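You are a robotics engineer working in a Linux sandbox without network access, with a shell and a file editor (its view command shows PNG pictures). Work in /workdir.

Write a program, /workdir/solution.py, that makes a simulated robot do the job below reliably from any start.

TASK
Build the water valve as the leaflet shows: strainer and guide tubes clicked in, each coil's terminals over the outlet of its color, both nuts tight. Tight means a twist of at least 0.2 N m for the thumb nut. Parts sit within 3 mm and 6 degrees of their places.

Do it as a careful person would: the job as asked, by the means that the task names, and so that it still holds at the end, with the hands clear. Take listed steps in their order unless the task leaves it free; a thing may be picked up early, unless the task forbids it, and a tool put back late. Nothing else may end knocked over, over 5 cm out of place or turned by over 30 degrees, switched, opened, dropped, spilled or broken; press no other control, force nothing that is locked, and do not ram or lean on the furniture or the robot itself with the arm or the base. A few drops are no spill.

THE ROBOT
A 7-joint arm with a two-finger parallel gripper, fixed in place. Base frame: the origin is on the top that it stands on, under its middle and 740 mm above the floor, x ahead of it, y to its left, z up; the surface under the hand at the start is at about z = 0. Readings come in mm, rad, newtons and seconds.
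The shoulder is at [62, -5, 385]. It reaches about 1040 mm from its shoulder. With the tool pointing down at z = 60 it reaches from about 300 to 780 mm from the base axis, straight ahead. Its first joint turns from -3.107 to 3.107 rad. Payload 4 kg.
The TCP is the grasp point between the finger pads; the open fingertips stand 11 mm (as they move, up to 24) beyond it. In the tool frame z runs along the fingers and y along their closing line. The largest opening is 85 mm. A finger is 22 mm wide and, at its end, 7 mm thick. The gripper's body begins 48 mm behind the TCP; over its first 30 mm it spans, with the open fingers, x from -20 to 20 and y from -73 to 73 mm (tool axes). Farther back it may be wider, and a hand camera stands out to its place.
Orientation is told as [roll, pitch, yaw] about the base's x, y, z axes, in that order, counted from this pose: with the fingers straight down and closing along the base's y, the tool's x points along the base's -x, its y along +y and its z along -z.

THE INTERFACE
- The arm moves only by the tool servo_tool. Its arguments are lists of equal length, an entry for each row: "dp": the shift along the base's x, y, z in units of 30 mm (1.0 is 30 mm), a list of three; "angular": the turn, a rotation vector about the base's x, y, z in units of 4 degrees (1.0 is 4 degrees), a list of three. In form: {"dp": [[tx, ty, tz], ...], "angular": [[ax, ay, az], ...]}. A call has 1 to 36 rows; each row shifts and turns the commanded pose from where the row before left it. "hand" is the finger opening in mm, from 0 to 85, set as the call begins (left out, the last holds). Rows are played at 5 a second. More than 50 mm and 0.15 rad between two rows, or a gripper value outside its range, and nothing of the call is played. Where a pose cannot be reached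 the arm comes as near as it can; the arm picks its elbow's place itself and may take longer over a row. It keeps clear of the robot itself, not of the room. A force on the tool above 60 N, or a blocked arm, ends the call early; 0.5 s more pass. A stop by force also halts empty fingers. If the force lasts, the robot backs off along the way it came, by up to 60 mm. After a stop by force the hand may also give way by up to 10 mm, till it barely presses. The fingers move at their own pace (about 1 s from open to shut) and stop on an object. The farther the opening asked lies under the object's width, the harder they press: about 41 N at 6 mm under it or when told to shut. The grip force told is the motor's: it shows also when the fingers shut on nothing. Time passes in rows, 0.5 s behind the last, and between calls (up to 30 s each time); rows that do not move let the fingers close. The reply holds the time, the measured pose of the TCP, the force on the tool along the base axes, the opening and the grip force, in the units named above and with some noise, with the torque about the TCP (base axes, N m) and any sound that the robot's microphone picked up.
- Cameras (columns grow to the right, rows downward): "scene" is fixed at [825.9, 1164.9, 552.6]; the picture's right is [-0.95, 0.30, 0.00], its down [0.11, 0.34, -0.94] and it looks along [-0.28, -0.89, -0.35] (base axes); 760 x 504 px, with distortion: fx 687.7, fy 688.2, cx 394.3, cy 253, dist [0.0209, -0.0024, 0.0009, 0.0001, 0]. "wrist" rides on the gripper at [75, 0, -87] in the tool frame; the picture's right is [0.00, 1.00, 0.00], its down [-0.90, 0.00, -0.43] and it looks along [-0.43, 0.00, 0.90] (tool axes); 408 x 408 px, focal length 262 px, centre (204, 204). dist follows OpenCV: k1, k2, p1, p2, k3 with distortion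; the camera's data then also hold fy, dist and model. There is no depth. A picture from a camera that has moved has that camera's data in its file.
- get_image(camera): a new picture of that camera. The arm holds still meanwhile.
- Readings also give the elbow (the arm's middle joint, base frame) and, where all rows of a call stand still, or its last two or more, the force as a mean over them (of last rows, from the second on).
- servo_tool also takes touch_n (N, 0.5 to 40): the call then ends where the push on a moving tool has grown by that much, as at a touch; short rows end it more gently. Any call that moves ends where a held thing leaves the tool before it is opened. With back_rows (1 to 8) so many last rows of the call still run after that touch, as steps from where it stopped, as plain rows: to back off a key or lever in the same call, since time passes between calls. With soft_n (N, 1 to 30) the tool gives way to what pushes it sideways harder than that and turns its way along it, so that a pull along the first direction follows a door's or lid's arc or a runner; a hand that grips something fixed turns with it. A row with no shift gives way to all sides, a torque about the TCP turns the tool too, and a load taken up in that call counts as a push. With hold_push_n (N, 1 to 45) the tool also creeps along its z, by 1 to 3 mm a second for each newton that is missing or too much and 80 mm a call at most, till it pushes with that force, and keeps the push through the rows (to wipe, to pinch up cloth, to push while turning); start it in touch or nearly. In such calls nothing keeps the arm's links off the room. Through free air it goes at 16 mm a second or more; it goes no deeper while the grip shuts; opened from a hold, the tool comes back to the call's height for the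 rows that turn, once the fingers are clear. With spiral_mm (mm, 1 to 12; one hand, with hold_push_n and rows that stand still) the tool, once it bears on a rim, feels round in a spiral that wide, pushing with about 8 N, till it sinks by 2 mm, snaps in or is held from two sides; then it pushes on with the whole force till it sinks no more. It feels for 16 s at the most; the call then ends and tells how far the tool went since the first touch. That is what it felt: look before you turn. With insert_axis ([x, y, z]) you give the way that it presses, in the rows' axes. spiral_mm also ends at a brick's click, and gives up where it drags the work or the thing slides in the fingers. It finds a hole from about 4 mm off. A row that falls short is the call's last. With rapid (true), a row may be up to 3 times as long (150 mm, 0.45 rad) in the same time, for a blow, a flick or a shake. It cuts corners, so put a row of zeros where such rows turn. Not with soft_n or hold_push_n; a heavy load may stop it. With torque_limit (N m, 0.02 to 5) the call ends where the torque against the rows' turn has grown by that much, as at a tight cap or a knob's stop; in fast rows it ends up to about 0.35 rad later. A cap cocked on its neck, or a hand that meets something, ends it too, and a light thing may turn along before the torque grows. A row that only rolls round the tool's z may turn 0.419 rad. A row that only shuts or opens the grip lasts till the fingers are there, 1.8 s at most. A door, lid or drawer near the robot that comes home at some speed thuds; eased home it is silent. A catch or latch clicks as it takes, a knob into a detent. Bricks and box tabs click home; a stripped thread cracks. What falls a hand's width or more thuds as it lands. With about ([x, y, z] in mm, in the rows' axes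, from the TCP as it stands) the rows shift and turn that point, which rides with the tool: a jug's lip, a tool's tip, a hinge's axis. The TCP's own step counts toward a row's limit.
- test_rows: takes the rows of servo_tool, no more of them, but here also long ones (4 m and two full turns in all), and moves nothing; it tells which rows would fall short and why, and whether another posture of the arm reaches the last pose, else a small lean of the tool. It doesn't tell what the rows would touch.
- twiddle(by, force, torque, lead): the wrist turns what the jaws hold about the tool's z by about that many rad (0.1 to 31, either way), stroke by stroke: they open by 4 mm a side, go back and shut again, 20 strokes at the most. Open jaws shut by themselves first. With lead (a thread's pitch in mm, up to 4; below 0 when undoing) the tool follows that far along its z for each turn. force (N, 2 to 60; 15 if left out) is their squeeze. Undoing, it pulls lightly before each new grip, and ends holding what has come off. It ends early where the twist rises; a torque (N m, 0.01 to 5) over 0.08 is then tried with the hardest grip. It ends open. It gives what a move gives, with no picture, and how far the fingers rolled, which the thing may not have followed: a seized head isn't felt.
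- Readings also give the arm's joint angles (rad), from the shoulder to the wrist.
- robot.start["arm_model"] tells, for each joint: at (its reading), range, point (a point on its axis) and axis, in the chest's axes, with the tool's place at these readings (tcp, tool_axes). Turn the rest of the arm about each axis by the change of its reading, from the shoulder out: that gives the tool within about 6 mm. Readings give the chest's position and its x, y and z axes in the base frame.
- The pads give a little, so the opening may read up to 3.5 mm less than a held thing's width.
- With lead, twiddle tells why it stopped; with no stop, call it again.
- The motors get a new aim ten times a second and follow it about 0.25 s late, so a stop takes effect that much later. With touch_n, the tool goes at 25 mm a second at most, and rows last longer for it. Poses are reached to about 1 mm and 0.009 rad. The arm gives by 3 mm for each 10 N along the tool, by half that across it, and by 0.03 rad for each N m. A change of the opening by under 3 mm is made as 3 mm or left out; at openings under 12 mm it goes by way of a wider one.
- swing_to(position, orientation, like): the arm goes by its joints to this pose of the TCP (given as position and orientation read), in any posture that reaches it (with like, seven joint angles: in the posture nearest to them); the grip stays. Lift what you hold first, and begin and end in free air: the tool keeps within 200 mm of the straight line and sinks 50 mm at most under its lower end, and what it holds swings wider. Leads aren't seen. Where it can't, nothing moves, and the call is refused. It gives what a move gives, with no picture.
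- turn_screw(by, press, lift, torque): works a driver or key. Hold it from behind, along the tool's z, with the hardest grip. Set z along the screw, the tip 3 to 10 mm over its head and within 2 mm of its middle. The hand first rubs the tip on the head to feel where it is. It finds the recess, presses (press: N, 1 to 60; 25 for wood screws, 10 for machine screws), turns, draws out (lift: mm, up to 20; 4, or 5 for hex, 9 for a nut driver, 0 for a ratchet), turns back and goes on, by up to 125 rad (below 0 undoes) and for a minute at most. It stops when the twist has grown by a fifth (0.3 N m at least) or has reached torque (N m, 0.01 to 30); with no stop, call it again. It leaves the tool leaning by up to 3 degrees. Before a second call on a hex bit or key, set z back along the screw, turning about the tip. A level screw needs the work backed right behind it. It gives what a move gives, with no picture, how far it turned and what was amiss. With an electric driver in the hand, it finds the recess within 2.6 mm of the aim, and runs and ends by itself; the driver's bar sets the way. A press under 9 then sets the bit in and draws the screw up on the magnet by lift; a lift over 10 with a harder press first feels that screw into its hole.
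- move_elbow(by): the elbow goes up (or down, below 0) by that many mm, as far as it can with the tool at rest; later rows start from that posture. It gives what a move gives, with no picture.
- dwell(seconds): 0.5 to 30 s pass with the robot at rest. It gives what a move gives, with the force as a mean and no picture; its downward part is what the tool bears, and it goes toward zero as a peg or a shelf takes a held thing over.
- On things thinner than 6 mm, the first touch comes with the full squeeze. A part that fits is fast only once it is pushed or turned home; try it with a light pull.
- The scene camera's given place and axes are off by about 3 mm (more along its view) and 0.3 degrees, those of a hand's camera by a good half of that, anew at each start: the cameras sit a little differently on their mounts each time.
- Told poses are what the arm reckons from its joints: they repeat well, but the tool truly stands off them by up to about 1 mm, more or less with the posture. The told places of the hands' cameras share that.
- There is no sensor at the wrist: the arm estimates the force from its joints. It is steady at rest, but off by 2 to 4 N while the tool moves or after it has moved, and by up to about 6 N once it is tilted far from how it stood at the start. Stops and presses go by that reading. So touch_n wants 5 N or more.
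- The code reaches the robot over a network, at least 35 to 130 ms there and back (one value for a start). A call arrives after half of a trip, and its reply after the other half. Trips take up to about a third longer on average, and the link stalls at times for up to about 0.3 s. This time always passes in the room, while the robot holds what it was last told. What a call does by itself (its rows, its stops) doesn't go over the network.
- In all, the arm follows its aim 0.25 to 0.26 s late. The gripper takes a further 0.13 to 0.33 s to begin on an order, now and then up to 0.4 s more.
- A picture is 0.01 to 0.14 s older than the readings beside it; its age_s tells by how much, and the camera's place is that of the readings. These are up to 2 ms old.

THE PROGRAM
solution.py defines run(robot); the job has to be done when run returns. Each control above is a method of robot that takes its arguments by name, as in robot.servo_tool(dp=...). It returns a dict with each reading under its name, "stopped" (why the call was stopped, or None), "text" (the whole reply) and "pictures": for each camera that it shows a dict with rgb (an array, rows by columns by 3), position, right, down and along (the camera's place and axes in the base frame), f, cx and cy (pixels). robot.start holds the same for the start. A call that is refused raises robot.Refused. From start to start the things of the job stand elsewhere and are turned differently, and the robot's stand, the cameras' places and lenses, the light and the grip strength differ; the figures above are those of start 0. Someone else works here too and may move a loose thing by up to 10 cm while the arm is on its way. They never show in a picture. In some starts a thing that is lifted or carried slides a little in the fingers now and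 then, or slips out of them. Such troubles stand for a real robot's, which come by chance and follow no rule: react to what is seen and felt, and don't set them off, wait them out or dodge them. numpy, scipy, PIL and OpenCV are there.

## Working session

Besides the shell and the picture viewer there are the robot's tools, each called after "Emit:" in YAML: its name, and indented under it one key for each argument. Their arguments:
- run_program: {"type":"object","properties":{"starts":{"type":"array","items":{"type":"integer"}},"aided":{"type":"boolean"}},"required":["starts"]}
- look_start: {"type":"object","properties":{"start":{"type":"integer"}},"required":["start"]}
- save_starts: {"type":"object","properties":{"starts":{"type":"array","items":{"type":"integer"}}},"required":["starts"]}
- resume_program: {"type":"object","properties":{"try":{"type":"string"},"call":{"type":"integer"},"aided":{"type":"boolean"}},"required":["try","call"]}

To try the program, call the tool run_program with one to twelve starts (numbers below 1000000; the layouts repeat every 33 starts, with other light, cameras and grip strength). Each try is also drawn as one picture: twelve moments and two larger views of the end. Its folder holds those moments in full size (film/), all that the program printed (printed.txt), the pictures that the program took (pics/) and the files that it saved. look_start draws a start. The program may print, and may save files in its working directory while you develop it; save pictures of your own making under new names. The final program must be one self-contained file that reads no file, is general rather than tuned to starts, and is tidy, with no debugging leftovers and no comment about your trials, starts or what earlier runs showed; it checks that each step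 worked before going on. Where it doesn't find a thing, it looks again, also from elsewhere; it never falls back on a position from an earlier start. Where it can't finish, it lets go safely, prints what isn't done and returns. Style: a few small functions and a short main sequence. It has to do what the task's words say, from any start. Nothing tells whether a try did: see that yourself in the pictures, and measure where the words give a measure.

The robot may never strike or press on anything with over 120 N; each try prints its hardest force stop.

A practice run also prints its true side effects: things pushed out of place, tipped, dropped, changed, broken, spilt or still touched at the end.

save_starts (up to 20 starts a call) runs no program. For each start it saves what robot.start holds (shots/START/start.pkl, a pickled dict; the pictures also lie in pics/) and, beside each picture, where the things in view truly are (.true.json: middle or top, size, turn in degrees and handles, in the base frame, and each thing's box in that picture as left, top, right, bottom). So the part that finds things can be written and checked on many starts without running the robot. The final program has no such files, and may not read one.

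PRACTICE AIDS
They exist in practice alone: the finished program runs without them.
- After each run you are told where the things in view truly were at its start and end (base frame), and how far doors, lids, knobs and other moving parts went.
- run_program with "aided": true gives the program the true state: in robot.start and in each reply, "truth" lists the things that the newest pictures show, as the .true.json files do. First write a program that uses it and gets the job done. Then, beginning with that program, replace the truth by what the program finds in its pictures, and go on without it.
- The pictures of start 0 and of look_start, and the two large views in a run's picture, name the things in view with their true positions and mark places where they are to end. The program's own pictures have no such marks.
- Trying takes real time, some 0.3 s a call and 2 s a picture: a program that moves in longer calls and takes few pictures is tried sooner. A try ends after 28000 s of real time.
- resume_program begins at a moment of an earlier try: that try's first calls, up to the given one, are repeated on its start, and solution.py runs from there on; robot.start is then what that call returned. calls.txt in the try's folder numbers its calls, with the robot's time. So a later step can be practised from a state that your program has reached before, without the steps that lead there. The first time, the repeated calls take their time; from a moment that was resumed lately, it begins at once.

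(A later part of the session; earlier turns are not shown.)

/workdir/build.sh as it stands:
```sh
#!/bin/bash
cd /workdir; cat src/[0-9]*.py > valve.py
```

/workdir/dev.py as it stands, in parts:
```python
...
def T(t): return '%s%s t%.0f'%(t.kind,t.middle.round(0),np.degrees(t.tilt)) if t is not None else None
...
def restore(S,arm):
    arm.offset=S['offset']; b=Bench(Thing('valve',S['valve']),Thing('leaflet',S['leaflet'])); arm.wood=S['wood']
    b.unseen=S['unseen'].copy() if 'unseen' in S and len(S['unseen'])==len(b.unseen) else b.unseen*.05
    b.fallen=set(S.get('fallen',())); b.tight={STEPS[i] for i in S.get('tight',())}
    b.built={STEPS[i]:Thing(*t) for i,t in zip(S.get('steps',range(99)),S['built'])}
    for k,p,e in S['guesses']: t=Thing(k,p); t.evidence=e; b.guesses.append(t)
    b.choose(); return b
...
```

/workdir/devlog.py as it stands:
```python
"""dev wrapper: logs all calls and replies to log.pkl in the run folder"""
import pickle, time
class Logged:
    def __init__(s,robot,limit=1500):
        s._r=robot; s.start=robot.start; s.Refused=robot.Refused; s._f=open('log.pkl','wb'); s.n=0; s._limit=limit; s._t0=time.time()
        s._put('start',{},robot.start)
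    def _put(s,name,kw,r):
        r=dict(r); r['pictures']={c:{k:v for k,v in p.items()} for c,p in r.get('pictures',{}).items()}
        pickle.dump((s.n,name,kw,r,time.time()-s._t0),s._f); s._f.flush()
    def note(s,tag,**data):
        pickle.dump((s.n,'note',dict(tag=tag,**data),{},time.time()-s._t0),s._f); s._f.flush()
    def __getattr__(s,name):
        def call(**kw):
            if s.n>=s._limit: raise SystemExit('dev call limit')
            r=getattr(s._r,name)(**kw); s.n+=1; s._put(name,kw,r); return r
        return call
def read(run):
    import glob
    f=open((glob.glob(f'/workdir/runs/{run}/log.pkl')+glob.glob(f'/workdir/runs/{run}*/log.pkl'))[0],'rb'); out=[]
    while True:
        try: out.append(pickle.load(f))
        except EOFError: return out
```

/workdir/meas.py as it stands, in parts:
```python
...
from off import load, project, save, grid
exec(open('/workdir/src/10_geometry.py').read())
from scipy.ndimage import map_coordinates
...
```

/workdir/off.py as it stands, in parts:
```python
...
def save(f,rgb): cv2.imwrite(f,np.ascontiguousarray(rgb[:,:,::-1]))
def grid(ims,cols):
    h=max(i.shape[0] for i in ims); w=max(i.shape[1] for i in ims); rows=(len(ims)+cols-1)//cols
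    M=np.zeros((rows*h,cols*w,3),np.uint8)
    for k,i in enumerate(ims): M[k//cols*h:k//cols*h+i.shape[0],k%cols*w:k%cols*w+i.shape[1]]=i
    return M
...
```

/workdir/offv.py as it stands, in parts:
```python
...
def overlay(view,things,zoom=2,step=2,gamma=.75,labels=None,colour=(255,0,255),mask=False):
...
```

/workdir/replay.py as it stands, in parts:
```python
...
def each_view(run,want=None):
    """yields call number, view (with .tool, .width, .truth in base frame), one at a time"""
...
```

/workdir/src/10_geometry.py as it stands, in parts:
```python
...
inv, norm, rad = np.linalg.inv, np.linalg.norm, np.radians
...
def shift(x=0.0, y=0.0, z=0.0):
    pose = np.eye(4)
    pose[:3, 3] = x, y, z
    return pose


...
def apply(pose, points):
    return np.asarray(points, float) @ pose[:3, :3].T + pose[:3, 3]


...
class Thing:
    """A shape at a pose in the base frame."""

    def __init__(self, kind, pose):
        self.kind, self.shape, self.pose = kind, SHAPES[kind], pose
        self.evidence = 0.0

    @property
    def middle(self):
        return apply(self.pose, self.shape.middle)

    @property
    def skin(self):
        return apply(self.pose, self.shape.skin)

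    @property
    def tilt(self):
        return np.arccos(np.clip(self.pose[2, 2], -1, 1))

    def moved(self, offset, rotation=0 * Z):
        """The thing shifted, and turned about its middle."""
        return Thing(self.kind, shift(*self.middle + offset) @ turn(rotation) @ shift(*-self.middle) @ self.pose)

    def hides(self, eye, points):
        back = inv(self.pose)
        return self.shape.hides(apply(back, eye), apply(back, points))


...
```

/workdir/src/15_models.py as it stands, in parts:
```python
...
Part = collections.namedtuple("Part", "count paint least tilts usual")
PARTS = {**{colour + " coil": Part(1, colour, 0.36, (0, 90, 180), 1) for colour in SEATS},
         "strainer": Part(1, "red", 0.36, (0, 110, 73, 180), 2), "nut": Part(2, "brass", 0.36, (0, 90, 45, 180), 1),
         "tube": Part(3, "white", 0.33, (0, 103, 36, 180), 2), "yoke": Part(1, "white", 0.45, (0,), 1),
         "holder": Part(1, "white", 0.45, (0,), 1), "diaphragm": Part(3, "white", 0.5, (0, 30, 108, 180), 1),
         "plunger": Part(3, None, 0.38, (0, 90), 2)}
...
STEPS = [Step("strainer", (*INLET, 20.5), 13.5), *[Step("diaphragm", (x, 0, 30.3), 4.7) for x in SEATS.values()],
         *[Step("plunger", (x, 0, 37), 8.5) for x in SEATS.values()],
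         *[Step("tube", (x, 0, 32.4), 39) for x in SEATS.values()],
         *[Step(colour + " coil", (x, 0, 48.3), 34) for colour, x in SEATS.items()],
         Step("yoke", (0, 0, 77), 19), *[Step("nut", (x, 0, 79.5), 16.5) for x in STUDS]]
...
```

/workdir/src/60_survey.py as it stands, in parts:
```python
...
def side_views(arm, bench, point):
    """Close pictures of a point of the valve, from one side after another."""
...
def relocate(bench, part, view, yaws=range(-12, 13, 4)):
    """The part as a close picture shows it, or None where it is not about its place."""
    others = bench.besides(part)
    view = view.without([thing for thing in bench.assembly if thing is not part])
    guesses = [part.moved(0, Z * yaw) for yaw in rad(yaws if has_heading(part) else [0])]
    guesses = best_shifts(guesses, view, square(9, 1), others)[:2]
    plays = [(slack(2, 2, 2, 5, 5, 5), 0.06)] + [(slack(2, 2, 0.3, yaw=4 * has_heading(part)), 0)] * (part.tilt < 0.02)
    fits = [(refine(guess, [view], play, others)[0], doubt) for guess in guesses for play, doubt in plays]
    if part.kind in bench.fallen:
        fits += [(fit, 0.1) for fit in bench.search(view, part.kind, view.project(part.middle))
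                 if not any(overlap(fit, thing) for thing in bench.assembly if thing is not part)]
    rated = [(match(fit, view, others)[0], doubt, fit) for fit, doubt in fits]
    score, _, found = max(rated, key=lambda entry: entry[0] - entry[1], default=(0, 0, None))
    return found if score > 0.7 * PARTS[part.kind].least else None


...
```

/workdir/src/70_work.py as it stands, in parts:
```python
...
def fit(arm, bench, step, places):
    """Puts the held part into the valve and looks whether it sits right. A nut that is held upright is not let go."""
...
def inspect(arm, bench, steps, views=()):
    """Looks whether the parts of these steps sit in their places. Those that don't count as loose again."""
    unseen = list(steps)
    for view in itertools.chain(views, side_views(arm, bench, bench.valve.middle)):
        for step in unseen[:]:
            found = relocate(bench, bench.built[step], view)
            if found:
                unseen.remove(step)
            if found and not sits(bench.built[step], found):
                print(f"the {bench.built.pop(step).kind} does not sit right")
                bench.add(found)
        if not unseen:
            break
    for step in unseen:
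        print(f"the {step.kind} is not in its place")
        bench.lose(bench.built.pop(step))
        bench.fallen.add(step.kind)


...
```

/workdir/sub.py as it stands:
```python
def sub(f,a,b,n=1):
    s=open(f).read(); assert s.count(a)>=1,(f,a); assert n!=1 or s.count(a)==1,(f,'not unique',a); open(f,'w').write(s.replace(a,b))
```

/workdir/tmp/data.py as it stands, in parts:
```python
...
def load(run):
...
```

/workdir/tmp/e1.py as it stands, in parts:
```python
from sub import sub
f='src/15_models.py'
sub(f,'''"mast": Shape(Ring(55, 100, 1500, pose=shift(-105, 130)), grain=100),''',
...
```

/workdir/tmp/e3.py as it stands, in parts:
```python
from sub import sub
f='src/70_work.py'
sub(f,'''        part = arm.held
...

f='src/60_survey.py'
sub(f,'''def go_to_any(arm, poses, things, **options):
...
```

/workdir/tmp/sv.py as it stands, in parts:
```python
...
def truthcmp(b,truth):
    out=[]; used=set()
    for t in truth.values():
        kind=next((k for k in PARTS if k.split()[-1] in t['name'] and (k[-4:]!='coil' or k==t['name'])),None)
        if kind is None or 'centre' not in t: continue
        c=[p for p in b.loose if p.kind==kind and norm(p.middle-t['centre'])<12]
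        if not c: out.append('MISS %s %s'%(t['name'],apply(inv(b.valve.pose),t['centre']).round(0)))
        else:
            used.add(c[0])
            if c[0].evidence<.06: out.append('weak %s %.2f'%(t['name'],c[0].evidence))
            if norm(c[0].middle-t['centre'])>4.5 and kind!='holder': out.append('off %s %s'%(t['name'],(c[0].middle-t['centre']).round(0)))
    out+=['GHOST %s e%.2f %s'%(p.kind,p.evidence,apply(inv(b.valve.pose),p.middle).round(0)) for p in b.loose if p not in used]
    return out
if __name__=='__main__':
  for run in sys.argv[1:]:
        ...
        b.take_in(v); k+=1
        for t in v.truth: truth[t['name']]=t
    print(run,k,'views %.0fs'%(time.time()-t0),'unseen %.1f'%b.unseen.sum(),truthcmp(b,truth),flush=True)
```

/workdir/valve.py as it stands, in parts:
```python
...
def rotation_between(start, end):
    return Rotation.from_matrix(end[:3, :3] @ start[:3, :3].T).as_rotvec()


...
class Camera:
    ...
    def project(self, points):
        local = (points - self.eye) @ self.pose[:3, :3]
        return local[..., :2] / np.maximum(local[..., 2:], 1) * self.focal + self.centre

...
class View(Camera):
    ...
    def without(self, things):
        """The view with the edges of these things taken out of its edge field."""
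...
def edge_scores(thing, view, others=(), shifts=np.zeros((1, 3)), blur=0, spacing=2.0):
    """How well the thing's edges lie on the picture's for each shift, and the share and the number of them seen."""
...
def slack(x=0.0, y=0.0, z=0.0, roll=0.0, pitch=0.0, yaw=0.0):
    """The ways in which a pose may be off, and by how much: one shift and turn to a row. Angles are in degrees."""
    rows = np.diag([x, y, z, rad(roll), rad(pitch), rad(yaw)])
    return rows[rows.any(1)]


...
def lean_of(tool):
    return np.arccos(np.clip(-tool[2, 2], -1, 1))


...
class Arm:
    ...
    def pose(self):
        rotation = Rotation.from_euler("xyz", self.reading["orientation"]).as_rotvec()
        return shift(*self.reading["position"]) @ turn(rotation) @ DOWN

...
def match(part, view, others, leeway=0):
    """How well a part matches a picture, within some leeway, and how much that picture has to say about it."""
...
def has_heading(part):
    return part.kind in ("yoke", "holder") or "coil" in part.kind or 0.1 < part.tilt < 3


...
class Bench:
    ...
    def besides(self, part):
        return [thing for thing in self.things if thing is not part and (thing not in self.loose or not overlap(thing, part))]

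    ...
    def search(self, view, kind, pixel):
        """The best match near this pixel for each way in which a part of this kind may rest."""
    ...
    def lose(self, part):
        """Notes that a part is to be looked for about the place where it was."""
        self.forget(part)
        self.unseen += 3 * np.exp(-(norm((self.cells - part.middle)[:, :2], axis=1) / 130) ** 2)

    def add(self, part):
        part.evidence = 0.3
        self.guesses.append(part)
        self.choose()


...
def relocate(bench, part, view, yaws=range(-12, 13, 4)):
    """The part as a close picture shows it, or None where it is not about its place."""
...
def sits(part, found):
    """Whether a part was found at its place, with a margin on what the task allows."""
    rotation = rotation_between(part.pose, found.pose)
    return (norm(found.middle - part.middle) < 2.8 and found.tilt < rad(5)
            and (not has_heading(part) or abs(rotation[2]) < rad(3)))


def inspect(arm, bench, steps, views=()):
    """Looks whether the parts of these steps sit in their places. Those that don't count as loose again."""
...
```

```bash
cd /workdir && export PYTHONPATH=$PYTHONPATH:tmp && python - <<'EOF'
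from sub import sub
sub('tmp/sv.py',"truth[t['name']]=t","truth[t['name'],tuple(np.round(np.array(t.get('centre',[0,0,0]))/3))]=t")
sub('tmp/sv.py',"for p in b.loose if p not in used]","for p in b.loose if p not in used and p.kind!='holder']")
EOF
(python tmp/sv.py 017_start{0,3,5,7,9} > tmp/o1.txt 2>&1 &  python tmp/sv.py 017_start{12,15,19,24,26,30} > tmp/o2.txt 2>&1; wait); cat tmp/o1.txt tmp/o2.txt; cat runs/017_start2/dev.txt | tail -20
```

```text
017_start0 9 views 41s unseen 48.7 ['off brown coil [ 2. -4. -0.]']
017_start3 9 views 31s unseen 44.6 ['off green coil [ 3.  4. -0.]']
017_start5 10 views 32s unseen 39.7 ['off diaphragm [-2.  4. -0.]', 'off valve plunger [-3.  5.  0.]']
017_start7 9 views 27s unseen 45.0 []
017_start9 16 views 32s unseen 13.6 ['MISS diaphragm [-412.  287.    8.]']
017_start12 9 views 41s unseen 48.1 []
017_start15 13 views 39s unseen 26.1 []
017_start19 16 views 33s unseen 29.7 ['off green coil [-4.  1. -0.]']
017_start24 10 views 22s unseen 41.0 []
017_start26 11 views 32s unseen 31.4 []
017_start30 9 views 39s unseen 79.3 []
Refused: it found no way there; nothing moved

The above exception was the direct cause of the following exception:

Traceback (most recent call last):
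  File "solution.py", line 16, in run
    M.survey(arm,bench,lambda gain:all_found(bench,gain))
    ~~~~~~~~^^^^^^^^^^^^^^^^^^^^^^^^^^^^^^^^^^^^^^^^^^^^^
  File "/workdir/valve.py", line 1173, in survey
    arm.travel(next(filter(None, (arm.plan(poses[i], hand_skin(85), bench.things) for i in best)), None), hand=85.0)
    ~~~~~~~~~~^^^^^^^^^^^^^^^^^^^^^^^^^^^^^^^^^^^^^^^^^^^^^^^^^^^^^^^^^^^^^^^^^^^^^^^^^^^^^^^^^^^^^^^^^^^^^^^^^^^^^^
  File "/workdir/valve.py", line 726, in travel
    self.expect(pose, self.call("swing_to", position=pose[:3, 3].tolist(), orientation=orientation.tolist(),
                      ~~~~~~~~~^^^^^^^^^^^^^^^^^^^^^^^^^^^^^^^^^^^^^^^^^^^^^^^^^^^^^^^^^^^^^^^^^^^^^^^^^^^^^
  File "/workdir/valve.py", line 686, in call
    raise Trouble(f"{control} was refused: {refusal}") from refusal
valve.Trouble: swing_to was refused: it found no way there; nothing moved
```

```bash
cd /workdir && export PYTHONPATH=$PYTHONPATH:tmp && cat > tmp/ins.py <<'EOF'
# offline: inspect() verdicts on the pictures taken right before each checkpoint
from replay import *
import time
for run in sys.argv[1:]:
    cks=sorted(glob.glob(f'runs/{run}/ck_*'))
    want={int(c[-8:-4])-1:c for c in cks[1:]}
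    for n,v in each_view(run,want):
        S=pickle.load(open(want[n],'rb')); arm=types.SimpleNamespace(); b=D.restore(S,arm)
        step=STEPS[len(b.built)-1]; part=b.built[step]
        t0=time.time(); f=relocate(b,part,v)
        c=[t for t in v.truth if part.kind.split()[-1] in t['name'] and 'centre' in t]
        t=min(c,key=lambda t:norm(part.middle-t['centre']),default=None)
        print(run[4:],n,part.kind,step.place[0],'lean %.0f'%np.degrees(lean_of(v.tool)),'|',f and '%s t%.1f yaw %.1f score %.2f'%((f.middle-part.middle).round(1),np.degrees(f.tilt),np.degrees(rotation_between(part.pose,f.pose)[2]),match(f,v.without([x for x in b.assembly if x is not part]),b.besides(part))[0]),f and sits(part,f),'| true',t and ((t['centre']-part.middle).round(1),t['tilt']),flush=True)
EOF
(python tmp/ins.py 017_start{0,3,5,7} > tmp/o1.txt 2>&1 &  python tmp/ins.py 017_start{12,15,19,24,30} > tmp/o2.txt 2>&1; wait); cat tmp/o1.txt tmp/o2.txt
```

```text
Traceback (most recent call last):
  File "/workdir/tmp/ins.py", line 10, in <module>
    t0=time.time(); f=relocate(b,part,v)
                      ~~~~~~~~^^^^^^^^^^
  File "/workdir/valve.py", line 1395, in relocate
    plays = [(slack(2, 2, 2, 5, 5, 5), 0.06)] + [(slack(2, 2, 0.3, yaw=4 * has_heading(part)), 0)] * (part.tilt < 0.02)
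                                                ~~~~~~~~~~~~~~~~~~~~~~~~~~~~~~~~~~~~~~~~~~~~~~~~~~~^~~~~~~~~~~~~~~~~~~~
TypeError: can't multiply sequence by non-int of type 'numpy.bool'
Traceback (most recent call last):
  File "/workdir/tmp/ins.py", line 10, in <module>
    t0=time.time(); f=relocate(b,part,v)
                      ~~~~~~~~^^^^^^^^^^
  File "/workdir/valve.py", line 1395, in relocate
    plays = [(slack(2, 2, 2, 5, 5, 5), 0.06)] + [(slack(2, 2, 0.3, yaw=4 * has_heading(part)), 0)] * (part.tilt < 0.02)
                                                ~~~~~~~~~~~~~~~~~~~~~~~~~~~~~~~~~~~~~~~~~~~~~~~~~~~^~~~~~~~~~~~~~~~~~~~
TypeError: can't multiply sequence by non-int of type 'numpy.bool'
```

```bash
cd /workdir && export PYTHONPATH=$PYTHONPATH:tmp && python - <<'EOF'
from sub import sub
sub('src/60_survey.py',"""    plays = [(slack(2, 2, 2, 5, 5, 5), 0.06)] + [(slack(2, 2, 0.3, yaw=4 * has_heading(part)), 0)] * (part.tilt < 0.02)
""","""    plays = [(slack(2, 2, 2, 5, 5, 5), 0.06)]
    if part.tilt < 0.02:
        plays.append((slack(2, 2, 0.3, yaw=4 * has_heading(part)), 0))
""")
EOF
./build.sh; (python tmp/ins.py 017_start{0,3,5,7} > tmp/o1.txt 2>&1 &  python tmp/ins.py 017_start{12,15,19,24,30} > tmp/o2.txt 2>&1; wait); cat tmp/o1.txt tmp/o2.txt
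```

```text
start0 47 strainer 0.0 lean 1 | [-0.5  0.5  0.1] t0.3 yaw 0.0 score 0.58 True | true (array([ 0.5, -0.3,  2.4]), 0)
start0 73 diaphragm -46.0 lean 0 | [ 0.6 -0.1  0. ] t0.2 yaw 0.0 score 0.68 True | true (array([0.2, 0.3, 0.5]), 0)
start0 90 diaphragm 0.0 lean 0 | [ 0.5 -0.6 -0. ] t0.2 yaw 0.0 score 0.66 True | true (array([ 0.6, -0.2, -0.2]), 0)
start0 107 diaphragm 46.0 lean 5 | [0.4 0.2 0. ] t0.1 yaw 0.0 score 0.58 True | true (array([ 0.2,  0.8, -0.2]), 0)
start0 123 plunger -46.0 lean 0 | [0.  0.4 0. ] t0.2 yaw 0.0 score 0.50 True | true (array([0.2, 0.6, 0.1]), 0)
start0 140 plunger 0.0 lean 0 | [-0.2  0.1  0. ] t0.2 yaw 0.0 score 0.48 True | true (array([-0.5,  0.1, -0.3]), 0)
start3 47 strainer 0.0 lean 1 | [-1.1  0.5  0. ] t0.1 yaw 0.0 score 0.59 True | true (array([-1.2,  0.2,  2.5]), 0)
start3 64 diaphragm -46.0 lean 1 | [1.  0.3 0. ] t0.1 yaw 0.0 score 0.64 True | true (array([ 0.1, -0.3,  0.5]), 0)
start3 81 diaphragm 0.0 lean 0 | [ 1.4 -0.2  0. ] t0.1 yaw 0.0 score 0.70 True | true (array([-0.2,  0.4,  0.2]), 0)
start3 98 diaphragm 46.0 lean 0 | [0.8 0.2 0. ] t0.2 yaw 0.0 score 0.65 True | true (array([-0.9, -0.3, -0. ]), 0)
start3 114 plunger -46.0 lean 5 | [0.2 0.1 0. ] t0.1 yaw 0.0 score 0.50 True | true (array([ 0. , -0.8,  0.3]), 0)
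start3 131 plunger 0.0 lean 1 | [1.2 0.4 0. ] t0.0 yaw 0.0 score 0.36 True | true (array([-0.2,  0.3, -0.2]), 0)
start3 148 plunger 46.0 lean 0 | [-0.   0.4  0. ] t0.1 yaw 0.0 score 0.43 True | true (array([-0.9, -0.3,  0. ]), 0)
start3 186 tube -46.0 lean 1 | [ 0.2 -0.1 -0. ] t0.1 yaw 0.0 score 0.33 True | true (array([-1. , -0.3,  0.8]), 0)
start3 222 tube 0.0 lean 1 | [-0.6 -0.6  0. ] t0.1 yaw 0.0 score 0.38 True | true (array([-0.6,  0.2,  1.2]), 0)
start3 270 tube 46.0 lean 0 | [0.2 0.7 0.1] t0.2 yaw 0.0 score 0.43 True | true (array([-0.9, -0. ,  0.9]), 0)
start3 289 blue coil -46.0 lean 28 | None None | true (array([-3.4,  1.8,  1.1]), 0)
start3 326 green coil 0.0 lean 0 | [ 0.1  0.4 -0. ] t0.1 yaw -0.4 score 0.49 True | true (array([-3.7,  2.4,  2.1]), 0)
start3 355 brown coil 46.0 lean 0 | [ 0.1  0.4 -0. ] t0.0 yaw 0.5 score 0.50 True | true (array([-3. ,  1.7,  2.1]), 0)
start3 372 yoke 0 lean 0 | [-0.3 -0.   0.2] t0.1 yaw -0.1 score 0.36 True | true (array([-1.5, -0.7,  0.5]), 0)
start3 390 nut -84.0 lean 1 | [-0.5  0.2  0. ] t0.2 yaw 0.0 score 0.71 True | true (array([-1. , -0. ,  0.1]), 0)
start5 47 yoke 0.0 lean 0 | [-0.4 -0.5  0.1] t0.1 yaw 0.1 score 0.36 True | true (array([-0.8, -2.2, -0.7]), 0)
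start7 61 strainer 0.0 lean 0 | [-0.7 -1.   0. ] t0.0 yaw 0.0 score 0.59 True | true (array([-0.2, -0.7,  2.7]), 0)
start7 77 diaphragm -46.0 lean 0 | [0.6 0.2 0. ] t0.1 yaw 0.0 score 0.65 True | true (array([-0.1, -0.6, -0.4]), 0)
start7 94 diaphragm 0.0 lean 1 | [ 0.6 -1.2  0. ] t0.3 yaw 0.0 score 0.69 True | true (array([-0.4, -0.6, -0.1]), 0)
start7 110 diaphragm 46.0 lean 0 | [ 1.  -0.7  0. ] t0.2 yaw 0.0 score 0.72 True | true (array([-0.1, -0.8,  0.4]), 0)
start7 186 plunger -46.0 lean 0 | None None | true (array([-62.8,  23. , -46.5]), 96)
start7 204 plunger 0.0 lean 0 | None None | true (array([-30.5,  55.7, -46.6]), 96)
start7 266 plunger 46.0 lean 0 | [0.1 1.4 0. ] t0.3 yaw 0.0 score 0.34 True | true (array([-0.3,  0.5, -0.6]), 0)
start7 304 tube -46.0 lean 0 | [-0.5  0.6 -0. ] t0.2 yaw 0.0 score 0.32 True | true (array([-0.1,  0.2,  1. ]), 0)
start7 340 tube 0.0 lean 0 | [ 0.7 -0.5  2.2] t2.0 yaw -0.0 score 0.35 True | true (array([-0.4, -0.4,  1.3]), 0)
start7 392 tube 46.0 lean 0 | [-0.6  0.4 -0. ] t0.1 yaw 0.0 score 0.31 True | true (array([-0.4, -0.5,  0.2]), 0)
start7 413 blue coil -46.0 lean 5 | [ 0.5  0.2 -0.1] t0.1 yaw -0.4 score 0.51 True | true (array([-3. ,  2.4,  0.4]), 0)
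start7 432 green coil 0.0 lean 1 | [ 0.1 -0.2 -0.1] t0.3 yaw 0.7 score 0.49 True | true (array([-3.1,  1.8,  0.1]), 0)
start7 452 brown coil 46.0 lean 0 | [ 0.   0.1 -0.2] t0.2 yaw -1.6 score 0.51 True | true (array([-2.3,  2.5, -0.3]), 0)
start7 469 yoke 0 lean 1 | [0.2 0.4 0.3] t0.1 yaw 0.2 score 0.38 True | true (array([-0.5,  0.8,  0.5]), 0)
start7 487 nut -84.0 lean 1 | [0.1 0.1 0. ] t0.0 yaw 0.0 score 0.71 True | true (array([-0.6, -0.7,  0.4]), 0)
start12 47 strainer 0.0 lean 1 | [-1.1 -0.1  0. ] t0.2 yaw 0.0 score 0.61 True | true (array([0.3, 1.2, 2.5]), 0)
start12 63 diaphragm -46.0 lean 1 | [0.9 1.3 0. ] t0.2 yaw 0.0 score 0.67 True | true (array([0.7, 2.6, 0.2]), 0)
start12 80 diaphragm 0.0 lean 0 | [ 1.3  0.6 -0. ] t0.3 yaw 0.0 score 0.69 True | true (array([ 1.4,  1.2, -0.1]), 0)
start12 97 diaphragm 46.0 lean 0 | [ 0.6  0.9 -0. ] t0.4 yaw 0.0 score 0.68 True | true (array([-0.3,  0.7, -0. ]), 0)
start15 61 strainer 0.0 lean 10 | [ 0.8 -0.9  0. ] t0.1 yaw 0.0 score 0.46 True | true (array([ 0.9, -0.8,  2.5]), 0)
start15 77 diaphragm -46.0 lean 3 | [-1.2  0.1  0.5] t7.1 yaw -0.0 score 0.46 False | true (array([-0.8, -0.3,  0.9]), 10)
start15 94 diaphragm 0.0 lean 0 | [ 0.3  0.3 -0. ] t0.1 yaw 0.0 score 0.60 True | true (array([ 0. , -0.2, -0.1]), 0)
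start15 121 diaphragm 46.0 lean 30 | [-0.1 -0.5  0.1] t0.1 yaw 0.0 score 0.53 True | true (array([ 0.7, -1. ,  0.6]), 0)
start15 138 plunger -46.0 lean 1 | [-0.5 -0.1 -0. ] t0.2 yaw 0.0 score 0.51 True | true (array([-0.2, -1.1,  0.3]), 0)
start15 179 plunger 0.0 lean 1 | [ 0.6  0.1 -0. ] t0.0 yaw 0.0 score 0.42 True | true (array([ 0. , -0.1, -0.2]), 0)
start15 242 plunger 46.0 lean 0 | [ 1.1 -0.1 -0. ] t0.2 yaw 0.0 score 0.35 True | true (array([ 0.6,  0.4, -0.7]), 0)
start15 278 tube -46.0 lean 1 | None None | true (array([ 0.7, -0.8,  0.9]), 0)
start15 315 tube 0.0 lean 0 | [ 0.4 -0.  -0. ] t0.1 yaw 0.0 score 0.28 True | true (array([0.3, 0.3, 0.8]), 0)
start15 367 tube 46.0 lean 1 | None None | true (array([ 0.7, -0.8,  1. ]), 0)
start15 387 blue coil -46.0 lean 0 | [-0.1  0.1 -0. ] t0.2 yaw -0.2 score 0.47 True | true (array([-2.3,  2.4,  0.6]), 0)
start15 407 green coil 0.0 lean 0 | [-0.6  0.7 -0.1] t0.1 yaw 1.1 score 0.47 True | true (array([-3.1,  2.9, -0.3]), 0)
start19 70 strainer 0.0 lean 1 | [-1.3 -1.   0. ] t0.2 yaw 0.0 score 0.57 True | true (array([ 1.2, -0.2,  2.4]), 0)
start19 86 diaphragm -46.0 lean 1 | [0.7 0.4 0. ] t0.2 yaw 0.0 score 0.63 True | true (array([2. , 0.2, 0.2]), 0)
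start19 102 diaphragm 0.0 lean 0 | [ 1.2 -0.4  0. ] t0.2 yaw 0.0 score 0.65 True | true (array([ 1.6, -0.5,  0.3]), 0)
start19 118 diaphragm 46.0 lean 0 | [ 1.  -0.3  0. ] t0.2 yaw 0.0 score 0.64 True | true (array([ 1.8,  0.1, -0.3]), 0)
start19 134 plunger -46.0 lean 0 | [ 0.1 -0.6  0. ] t0.0 yaw 0.0 score 0.39 True | true (array([ 0.9, -1. , -0.1]), 0)
start19 150 plunger 0.0 lean 1 | [0.8 0.5 0. ] t0.2 yaw 0.0 score 0.53 True | true (array([1.6, 0.6, 0.2]), 0)
start19 288 plunger 46.0 lean 0 | [0.1 0.  0. ] t0.1 yaw 0.0 score 0.37 True | true (array([ 0.4,  0.3, -0. ]), 0)
start19 325 tube -46.0 lean 1 | [-0.3 -0.6  0. ] t0.2 yaw 0.0 score 0.29 True | true (array([0.6, 0.1, 1.2]), 0)
start19 376 tube 0.0 lean 0 | None None | true (array([ 1.3, -0.4,  0.9]), 0)
start19 428 tube 46.0 lean 0 | [0.2 0.9 0. ] t0.1 yaw 0.0 score 0.37 True | true (array([ 0.7, -0.1,  0.9]), 0)
start19 464 blue coil -46.0 lean 0 | [ 0.6  0.6 -0.1] t0.1 yaw 0.3 score 0.55 True | true (array([-1.5, -2. ,  0.3]), 0)
start19 513 green coil 0.0 lean 0 | [-0.1  0.1 -0. ] t0.1 yaw 1.6 score 0.53 True | true (array([-2.4, -2.3,  0.5]), 0)
start19 533 brown coil 46.0 lean 1 | [-0.1 -0.2 -0.2] t0.2 yaw -1.5 score 0.52 True | true (array([-2.5, -3.4, -0.5]), 0)
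start19 550 yoke 0 lean 1 | [0.6 0.3 0.1] t0.1 yaw -0.4 score 0.40 True | true (array([0.8, 0.4, 0.6]), 0)
start19 568 nut -84.0 lean 1 | [0.1 0.2 0.1] t0.2 yaw 0.0 score 0.58 True | true (array([0.2, 0.2, 0.7]), 0)
start24 50 strainer 0.0 lean 0 | [ 0.8 -1.2 -0. ] t0.2 yaw 0.0 score 0.56 True | true (array([0.3, 0.3, 2.3]), 0)
start24 66 diaphragm -46.0 lean 0 | [-0.   0.9  0. ] t0.1 yaw 0.0 score 0.65 True | true (array([ 0.2,  1. , -0.3]), 0)
start24 83 diaphragm 0.0 lean 0 | [ 1.1 -0.5  0.1] t0.1 yaw 0.0 score 0.61 True | true (array([ 0.3, -0. , -0.2]), 0)
start24 99 diaphragm 46.0 lean 1 | [ 0.9 -0.1  0. ] t0.1 yaw 0.0 score 0.65 True | true (array([ 0.2,  0.4, -0.5]), 0)
start24 191 plunger -46.0 lean 0 | [-0.2 -0.8 -0. ] t0.2 yaw 0.0 score 0.32 True | true (array([-0.5, -0.6, -0.2]), 0)
start24 208 plunger 0.0 lean 24 | [-2.9  0.9  0. ] t0.2 yaw 0.0 score 0.37 False | true (array([ 0.7, -0.1, -0.4]), 0)
start24 241 plunger 46.0 lean 0 | None None | true (array([-31.6,  32.5,   0.2]), 0)
start24 300 tube -46.0 lean 0 | [-1.   0.4  0. ] t0.0 yaw 0.0 score 0.32 True | true (array([0. , 0.6, 0.6]), 0)
start24 339 tube 0.0 lean 1 | [-0.1  1.1 -0.1] t0.4 yaw 0.0 score 0.34 True | true (array([-1. ,  0.3,  0.4]), 0)
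start30 45 strainer 0.0 lean 0 | [0.7 0.2 0. ] t0.1 yaw 0.0 score 0.61 True | true (array([0.5, 1.2, 2. ]), 0)
start30 80 diaphragm -46.0 lean 1 | [0.2 0.2 0. ] t0.2 yaw 0.0 score 0.59 True | true (array([-0. ,  0.4, -0.3]), 0)
start30 136 diaphragm 0.0 lean 15 | [0.6 0.8 0. ] t0.3 yaw 0.0 score 0.37 True | true (array([0.2, 1.3, 1.6]), 11)
```

```bash
cd /workdir && export PYTHONPATH=$PYTHONPATH:tmp && cat tmp/v.py; cat offv.py | head -60; cat > tmp/t10.py <<'EOF'
from replay import *
L=devlog.read('017_start15')
last=None
for n,name,kw,r,t in L:
    if name!='note' and 'truth' in r and r.get('pictures'):
        d=[(x['tilt'],np.round(x['centre'],0).tolist()) for x in r['truth'] if 'diaph' in x['name'] and x['centre'][2]>30 and x['centre'][2]<45]
        if d!=last: print(n,d)
        last=d
EOF
python tmp/t10.py | head -40
```

```text
from replay import *
run=sys.argv[1]; V=dict(each_view(run,set(map(int,sys.argv[2].split(","))))); ims=[]
L=devlog.read(run); S=pickle.load(open(sorted(glob.glob(f'/workdir/runs/{run}/ck_*.pkl'))[0],'rb'))
notes={}
for n,name,kw,r,t in L:
    if name=='note': notes.setdefault(n,[]).append(kw)
for n in map(int,sys.argv[2].split(',')):
    v=V[n]; th=[]
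    for k in notes.get(n,[]):
        if k['tag']=='sight': th+=[Thing('valve',k['valve']),Thing(k['kind'],k['pose']@inv(k['tool']))]
        if k['tag']=='relocate': th+=[Thing(k['kind'],k['after'] if k['after'] is not None else k['before'])]
        if k['tag']=='show': th+=[Thing(*t) for t in k['things']]
    if len(sys.argv)>4: th=[]
    z=float(sys.argv[3]) if len(sys.argv)>3 else 3; im=overlay(v,th,zoom=z,step=5)
    c=(v.project(apply(v.tool,[0,0,45.]))*z).astype(int); h=210
    y0=int(np.clip(c[1]-h,0,im.shape[0]-2*h)); x0=int(np.clip(c[0]-h,0,im.shape[1]-2*h))
    im=im[y0:y0+2*h,x0:x0+2*h].copy() if z>1.1 else im; cv2.putText(im,str(n),(4,16),0,.6,(255,255,0),2); ims.append(im)
off.save('tmp/a.png',off.grid(ims,min(len(ims),3)))
from valve import *
import off,pickle
KIND={'diaphragm':'diaphragm','valve plunger':'plunger','guide tube':'tube','inlet strainer':'strainer','thumb nut':'nut','blue coil':'blue coil','green coil':'green coil','brown coil':'brown coil','coil yoke':'yoke'}
np.set_printoptions(suppress=True,linewidth=170,precision=2)
def true_thing(t):
    k=KIND[t['name']]
    return Thing(k,shift(*t['centre'])@turn(Z*rad(t['yaw']))@turn(X*rad(t['tilt']))@shift(0,3.6 if 'coil' in k else 0,-t['size'][2]/2))
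def start(s): return pickle.load(open(f'/workdir/shots/{s}/start.pkl','rb'))
def trues(s): return [true_thing(t) for t in off.truth(s%33) if t['name'] in KIND]
def overlay(view,things,zoom=2,step=2,gamma=.75,labels=None,colour=(255,0,255),mask=False):
    im=cv2.resize(view.rgb,None,fx=zoom,fy=zoom,interpolation=cv2.INTER_CUBIC); im=(255*np.clip(im/255,0,1)**gamma).astype(np.uint8)
    if mask:
        m=cv2.resize(view.free,None,fx=zoom,fy=zoom,interpolation=cv2.INTER_NEAREST); im[cv2.morphologyEx(m,cv2.MORPH_GRADIENT,np.ones((2,2)))>0]=(0,255,0)
    for i,t in enumerate(things):
        P,_=t.shape.outline(apply(inv(t.pose),view.eye),step*view.pixel_size(t.middle)); uv=(view.project(apply(t.pose,P))+.5)*zoom-.5
        for q in uv[(abs(uv)<5000).all(1)]: cv2.circle(im,(int(round(q[0])),int(round(q[1]))),0 if zoom<3 else 1,colour,-1)
        if labels and len(uv) and (abs(uv)<5000).all(): cv2.putText(im,labels[i],(int(uv[:,0].max()),int(uv[:,1].min())),0,.4,(0,255,255))
    return im
def pose_of(r): return shift(*r['position'])@turn(Rotation.from_euler('xyz',r['orientation']).as_rotvec())@DOWN
import devlog,types
def survey(run):
    """world things, offset and the calibrated wrist views of a logged run"""
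    L=devlog.read(run); W=[kw for n,name,kw,r,t in L if name=='note' and kw['tag']=='world'][0]
    arm=Arm(types.SimpleNamespace(start=L[0][3])); arm.offset=W['offset']; views=[]
    for n,name,kw,r,t in L:
        if 'position' in r: arm.reading=r
        if 'wrist' in r.get('pictures',{}): views.append(arm.view(r['pictures']['wrist']))
    return [Thing(*t) for t in W['things']],arm,views
0 []
77 [(10, [488.0, 71.0, 39.0])]
94 [(10, [488.0, 71.0, 39.0]), (0, [456.0, 39.0, 38.0])]
121 [(0, [424.0, 6.0, 38.0]), (10, [488.0, 71.0, 39.0]), (0, [456.0, 39.0, 38.0])]
138 [(0, [424.0, 6.0, 38.0]), (0, [488.0, 71.0, 38.0]), (0, [456.0, 39.0, 38.0])]
367 [(0, [424.0, 7.0, 38.0]), (0, [488.0, 71.0, 38.0]), (0, [456.0, 39.0, 38.0])]
```

```bash
cd /workdir && grep -h -A7 "STEP diaphragm" runs/017_start15/dev.txt | cut -c1-190 | head -30; echo; grep -A60 "STEP diaphragm (0" runs/017_start30/dev.txt | cut -c1-190 | head -50; for r in 0 3 7 12 19 24; do grep -A8 "STEP diaphragm" runs/017_start$r/dev.txt | grep lowered | cut -c1-150; done
```

```text
[62 164s] === STEP diaphragm (-46.0, 0, 30.3)
[62 164s] plan diaphragm[334. 139.   8.] t0 fit 1s lean 0/0 w16/34 tcp[ 0.  0. 32.]
[65 168s] relocate diaphragm[334. 139.   8.] t0 -> [ 0.1  0.  -0. ] [0. 0. 0.] score 0.89
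[68 173s] took diaphragm w 11.2 f 5.2 off [ 0.6 -0.3 -0.7]
[72 178s] sight diaphragm moved(tool axes) [-0.9  0.   0. ] [ 0. -3. -0.] w 11.2 score 0.54
[72 178s] valve [ 0.  -0.7  0.3]   F [0.2, -0.5, 0.5] w 11.2 4.7
[74 180s]     servo_tool {'touch_n': 7} -> stopped in row 1: the force on the tool changed by as much as was asked
[74 180s] lowered [-1.  -0.2  0.5] [ 0.   0.2 -0.2] F [-0.4, -0.6, -0.4] w 10.8 4.9
--
[78 184s] === STEP diaphragm (0.0, 0, 30.3)
[78 184s] plan diaphragm[574. 248.   8.] t0 fit 1s lean 0/0 w16/34 tcp[ 0.  0. 32.]
[82 189s] relocate diaphragm[574. 248.   8.] t0 -> [ 0.4  0.3 -0. ] [0. 0. 0.] score 0.90
[85 195s] took diaphragm w 11.2 f 5.3 off [ 0.4 -0.9  0.2]
[89 201s] sight diaphragm moved(tool axes) [ 0.2 -0.  -2.1] [0.  0.2 0. ] w 11.2 score 0.49
[89 201s] valve [-0.4 -0.   0.3]   F [-0.2, -1.6, -0.5] w 11.2 4.5
[91 203s] lowered [-0.   0.9  1.2] [-0.   0.1  0.2] F [0.0, -0.4, 3.7] w 11.2 5.5
[94 206s] relocate diaphragm[456.  39.  38.] t0 -> [ 0.3  0.3 -0. ] [0. 0. 0.] score 0.88
[95 207s] === STEP diaphragm (46.0, 0, 30.3)
[95 207s] plan diaphragm[843. 171.   8.] t0 fit 1s lean 15/15 w16/34 tcp[-5. -1. 34.]
[99 214s] relocate diaphragm[843. 171.   8.] t0 -> [ 0.4 -0.4 -0. ] [0. 0. 0.] score 0.96
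[104 222s] PRINT the fingers did not close on the diaphragm
[105 222s] plan diaphragm[907. 186.   8.] t0 fit 1s lean 30/30 w16/34 tcp[-6. -2. 34.]
[108 227s] relocate diaphragm[907. 186.   8.] t0 -> [-0.  -0.2 -0. ] [0. 0. 0.] score 0.97
[111 234s] took diaphragm w 11.2 f 5.4 off [ 1.7 -0.1 -0.7]
[116 246s] sight diaphragm moved(tool axes) [-0.7 -0.   0.1] [0.  0.4 0. ] w 11.2 score 0.45

[81 183s] === STEP diaphragm (0.0, 0, 30.3)
[81 183s] plan diaphragm[420. 287.   8.] t0 fit 1s lean 0/0 w16/34 tcp[ 0.  0. 32.]
[85 187s] relocate diaphragm[420. 287.   8.] t0 -> [ 0.   2.7 -0. ] [0. 0. 0.] score 0.91
[88 192s] took diaphragm w 11.0 f 5.6 off [-0.4 -0.1 -0.3]
[90 195s]     swing_to {} -> stopped: the held thing left the tool
[90 195s] PRINT the diaphragm slipped out of the fingers
[121 242s] plan diaphragm[729. 431.   8.] t0 fit 1s lean 15/15 w16/34 tcp[-3. -5. 34.]
[124 246s] relocate diaphragm[729. 431.   8.] t0 -> [ 0.8 -0.1  0. ] [0. 0. 0.] score 0.81
[127 252s] took diaphragm w 10.6 f 7.0 off [ 0.1 -1.1 -0.2]
[131 261s] sight diaphragm moved(tool axes) [-1.7 -0.2 -0.1] [ 0.   0.1 -0. ] w 10.6 score 0.19
[131 261s] valve [-0.2 -0.4  0.6]   F [0.7, -0.2, -0.3] w 10.6 6.4
[133 263s] lowered [0.2 2.7 1.2] [ 0.  -0.3  0.2] F [-0.5, 3.7, 3.8] w 10.6 6.7
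[136 266s] relocate diaphragm[527. 180.  38.] t0 -> [0.6 0.8 0. ] [0. 0. 0.] score 0.65
[137 267s] === STEP diaphragm (46.0, 0, 30.3)
[182 334s] PRINT no diaphragm was found
[264 475s] PRINT no diaphragm was found
[340 603s] PRINT no diaphragm was found
[411 734s] PRINT no diaphragm was found
[483 861s] PRINT no diaphragm was found
[562 993s] PRINT no diaphragm was found
[641 1135s] PRINT no diaphragm was found
[720 1276s] PRINT no diaphragm was found
[799 1416s] PRINT no diaphragm was found
[878 1558s] PRINT no diaphragm was found
Traceback (most recent call last):
  File "solution.py", line 20, in run
    M.do_step(arm,bench,step)
    ~~~~~~~~~^^^^^^^^^^^^^^^^
  File "/workdir/valve.py", line 1456, in do_step
    raise Trouble(f"the {step.kind} could not be fitted")
valve.Trouble: the diaphragm could not be fitted
[87 190s] lowered [-0.4 -0.7 -0.6] [-0.1  0.3 -0.3] F [0.8, -1.2, 2.0] w 10.1 5.4
[104 217s] lowered [-0.1 -0.4  1.2] [-0.5 -0.  -0.2] F [-0.1, -2.4, 4.7] w 9.5 7.2
[61 144s] lowered [-0.2  0.3 -0.2] [ 0.1 -0.1  0.1] F [0.1, -0.6, 0.2] w 10.0 5.4
[78 173s] lowered [-0.1  0.1 -0.5] [ 0.  -0.1  0.2] F [-1.6, 0.6, 0.8] w 8.4 13.9
[95 200s] lowered [-0.4  0.3 -0.6] [-0.4  0.   0.4] F [-0.2, -0.2, 0.4] w 8.4 12.1
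[74 163s] lowered [-0.8 -0.7  0.4] [0.1 0.4 0.1] F [-2.2, -4.2, 2.8] w 10.9 4.8
[91 183s] lowered [-0.1 -0.4 -0. ] [-0.2  0.2  0.5] F [1.0, -2.5, 0.1] w 10.4 4.3
[107 204s] lowered [-0.  -0.3 -0.4] [0.2 0.1 0.2] F [0.2, -2.2, 1.7] w 10.4 5.6
[60 152s] lowered [ 0.6  0.4 -0.5] [ 0.  -0.2 -0. ] F [-1.7, 0.9, 3.1] w 10.9 5.5
[77 173s] lowered [ 0.4  0.1 -0.9] [ 0.1 -0.2 -0. ] F [-1.7, 0.2, 2.5] w 10.4 5.6
[94 198s] lowered [-0.9 -0.6  0.4] [ 0.1 -0.1  0.2] F [-0.9, -1.7, 5.9] w 10.9 5.6
[83 175s] lowered [-0.2  0.4 -0.8] [ 0.2 -0.1  0.1] F [-0.8, 1.8, 2.7] w 9.7 9.9
[99 195s] lowered [ 0.1  0.2 -0.6] [-0.  -0.2  0.1] F [0.9, 3.0, 5.9] w 9.7 9.0
[115 216s] lowered [-0.2  0.1 -1. ] [0.2 0.2 0.2] F [0.1, 0.0, 4.3] w 10.3 6.5
[63 136s] lowered [ 0.3 -0.3 -0.4] [-0.2  0.2  0.3] F [0.6, 0.8, 2.4] w 10.4 5.2
[80 158s] lowered [ 0.4 -0.5 -0.8] [ 0.1 -0.1  0.2] F [0.8, 0.8, 2.4] w 9.7 8.2
[96 181s] lowered [-1.4  0.9  0.3] [-0.1  0.2 -0.1] F [-1.7, 1.8, 5.5] w 10.4 4.1
```

```bash
cd /workdir && export PYTHONPATH=$PYTHONPATH:tmp && python - <<'EOF'
from sub import sub
sub('src/10_geometry.py','''    """A shape at a pose in the base frame."""
''','''    """A shape at a pose in the base frame, with its match in the last close picture and the evidence of all."""
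''')
sub('src/10_geometry.py',"        self.evidence = 0.0\n","        self.score = self.evidence = 0.0\n")
sub('src/60_survey.py',"""    rated = [(match(fit, view, others)[0], doubt, fit) for fit, doubt in fits]
    score, _, found = max(rated, key=lambda entry: entry[0] - entry[1], default=(0, 0, None))
    return found if score > 0.7 * PARTS[part.kind].least else None
""","""    for fit, _ in fits:
        fit.score = match(fit, view, others)[0]
    found, _ = max(fits, key=lambda pair: pair[0].score - pair[1], default=(None, 0))
    return found if found and found.score > 0.7 * PARTS[part.kind].least else None
""")
sub('src/70_work.py','''    unseen = list(steps)
    for view in itertools.chain(views, side_views(arm, bench, bench.valve.middle)):
        for step in unseen[:]:
            found = relocate(bench, bench.built[step], view)
            if found:
                unseen.remove(step)
            if found and not sits(bench.built[step], found):
                print(f"the {bench.built.pop(step).kind} does not sit right")
                bench.add(found)
        if not unseen:
            break
    for step in unseen:
        print(f"the {step.kind} is not in its place")
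        bench.lose(bench.built.pop(step))
        bench.fallen.add(step.kind)
''','''    doubts = {step: [] for step in steps}
    for view in itertools.chain(views, side_views(arm, bench, apply(bench.valve.pose, steps[0].place))):
        for step in list(doubts):
            found = relocate(bench, bench.built[step], view)
            if found and found.score > min(0.45, 0.9 * PARTS[step.kind].least) and sits(bench.built[step], found):
                del doubts[step]
            elif found:
                doubts[step].append(found)
        if not doubts:
            return
    for step, sightings in doubts.items():
        found = max(sightings, key=lambda found: found.score, default=None)
        if not found:
            print(f"the {step.kind} is not in its place")
            bench.lose(bench.built.pop(step))
            bench.fallen.add(step.kind)
        elif not sits(bench.built[step], found):
            print(f"the {bench.built.pop(step).kind} does not sit right")
            bench.add(found)
''')
sub('src/15_models.py','"yoke": Part(1, "white", 0.45, (0,), 1)','"yoke": Part(1, "white", 0.4, (0,), 1)')
EOF
./build.sh; cat > tmp/t10.py <<'EOF'
from replay import *
# special cases: upside-down nut, nut low/high, find_in_hand
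def bench_at(run,n):
    c=[c for c in sorted(glob.glob(f'runs/{run}/ck_*')) if int(c[-8:-4])<=n][-1]
    return D.restore(pickle.load(open(c,'rb')),types.SimpleNamespace())
for n,v in each_view('017_start26',{64}):
    b=bench_at('017_start26',n); b.fallen.add('nut')
    t=min([t for t in v.truth if 'nut' in t['name']],key=lambda t:norm(v.tool[:3,3]-t['centre'])); print(t['centre'],t['tilt'])
    part=Thing('nut',shift(*t['centre'][:2])); f=relocate(b,part,v); print(D.T(f),f.score)
for run in ('017_start3','017_start19','017_start7','017_start5','017_start9','017_start26'):
    L=devlog.read(run); tw=[n for n,name,kw,r,t in L if name=='twiddle']
    for n,v in each_view(run):
        if n>min(tw+[999])-8:
            b=bench_at(run,n)
            for step in STEPS[-2:]:
                nut=Thing('nut',b.valve.pose@shift(*step.place))
                c=[t for t in v.truth if 'nut' in t['name'] and norm(t['centre']-nut.middle)<10]
                if c and norm(v.tool[:2,3]-nut.middle[:2])<50:
                    print(run,n,step.place[0],'true dz %.1f'%(c[0]['centre'][2]-nut.middle[2]),[round(float(match(nut.moved(Z*up),v,[b.valve],leeway=1)[0]),2) for up in (0,6)])
EOF
python tmp/t10.py
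```

```text
[205.0, 117.0, 9.0] 180
nut[208. 122.   9.] t0 0.5525579112177038
017_start3 390 -84.0 true dz -0.1 [0.72, 0.45]
017_start3 408 84.0 true dz -0.1 [0.69, 0.35]
017_start19 568 -84.0 true dz -0.1 [0.69, 0.43]
017_start19 586 84.0 true dz -0.1 [0.73, 0.36]
017_start7 487 -84.0 true dz -0.1 [0.76, 0.44]
017_start7 505 84.0 true dz -0.1 [0.77, 0.41]
017_start5 65 -84.0 true dz -0.1 [0.67, 0.33]
017_start9 89 -84.0 true dz -0.1 [0.71, 0.36]
017_start9 106 84.0 true dz 5.9 [0.26, 0.24]
017_start9 211 84.0 true dz 2.9 [0.26, 0.21]
017_start26 77 -84.0 true dz -0.1 [0.29, 0.23]
017_start26 90 -84.0 true dz -0.1 [0.55, 0.27]
```

```bash
cd /workdir && export PYTHONPATH=$PYTHONPATH:tmp && cat > tmp/t10.py <<'EOF'
from replay import *
def bench_at(run,n):
    c=[c for c in sorted(glob.glob(f'runs/{run}/ck_*')) if int(c[-8:-4])<=n][-1]
    return D.restore(pickle.load(open(c,'rb')),types.SimpleNamespace())
def crop(v,things,p,z=5,h=170):
    im=overlay(v,things,zoom=z,step=5,mask=True); c=(v.project(np.array(p,float))*z).astype(int)
    y0=int(np.clip(c[1]-h,0,im.shape[0]-2*h)); x0=int(np.clip(c[0]-h,0,im.shape[1]-2*h)); return im[y0:y0+2*h,x0:x0+2*h].copy()
if __name__=='__main__':
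  ims=[]
  for n,v in each_view('017_start26',{64}):
    b=bench_at('017_start26',n); b.fallen.add('nut')
    t=min([t for t in v.truth if 'nut' in t['name']],key=lambda t:norm(v.tool[:3,3]-t['centre'])); print(t['centre'],t['tilt'])
    ims.append(crop(v,[],t['centre']))
    for f in b.search(v,'nut',v.project(np.array(t['centre']))):
        print(D.T(f),match(f,v,[]),edge_scores(f,v)); 
        if f.tilt<.1 or f.tilt>3: ims.append(crop(v,[f],t['centre']))
  for run,N in (('017_start9',{106,211}),('017_start26',{77})):
    for n,v in each_view(run,N):
        b=bench_at(run,n); nut=Thing('nut',b.valve.pose@shift(*STEPS[-1 if '9' in run[4:] else -2].place)); ims.append(crop(v,[nut],nut.middle,3))
  off.save('tmp/a.png',off.grid(ims,3))
EOF
python tmp/t10.py
```

```text
[205.0, 117.0, 9.0] 180
nut[208. 122.   9.] t0 (np.float64(0.5516081928891715), np.float64(2.0408163265306127)) (array([0.55]), np.float64(1.0), 119)
nut[207. 120.  12.] t90 (np.float64(0.3682766731454742), np.float64(2.0408163265306127)) (array([0.37]), np.float64(1.0), 132)
nut[206. 121.  10.] t45 (np.float64(0.47499733320082077), np.float64(2.0408163265306127)) (array([0.47]), np.float64(1.0), 120)
nut[206. 119.   9.] t180 (np.float64(0.5671604709533571), np.float64(2.0408163265306127)) (array([0.57]), np.float64(1.0), 155)
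```

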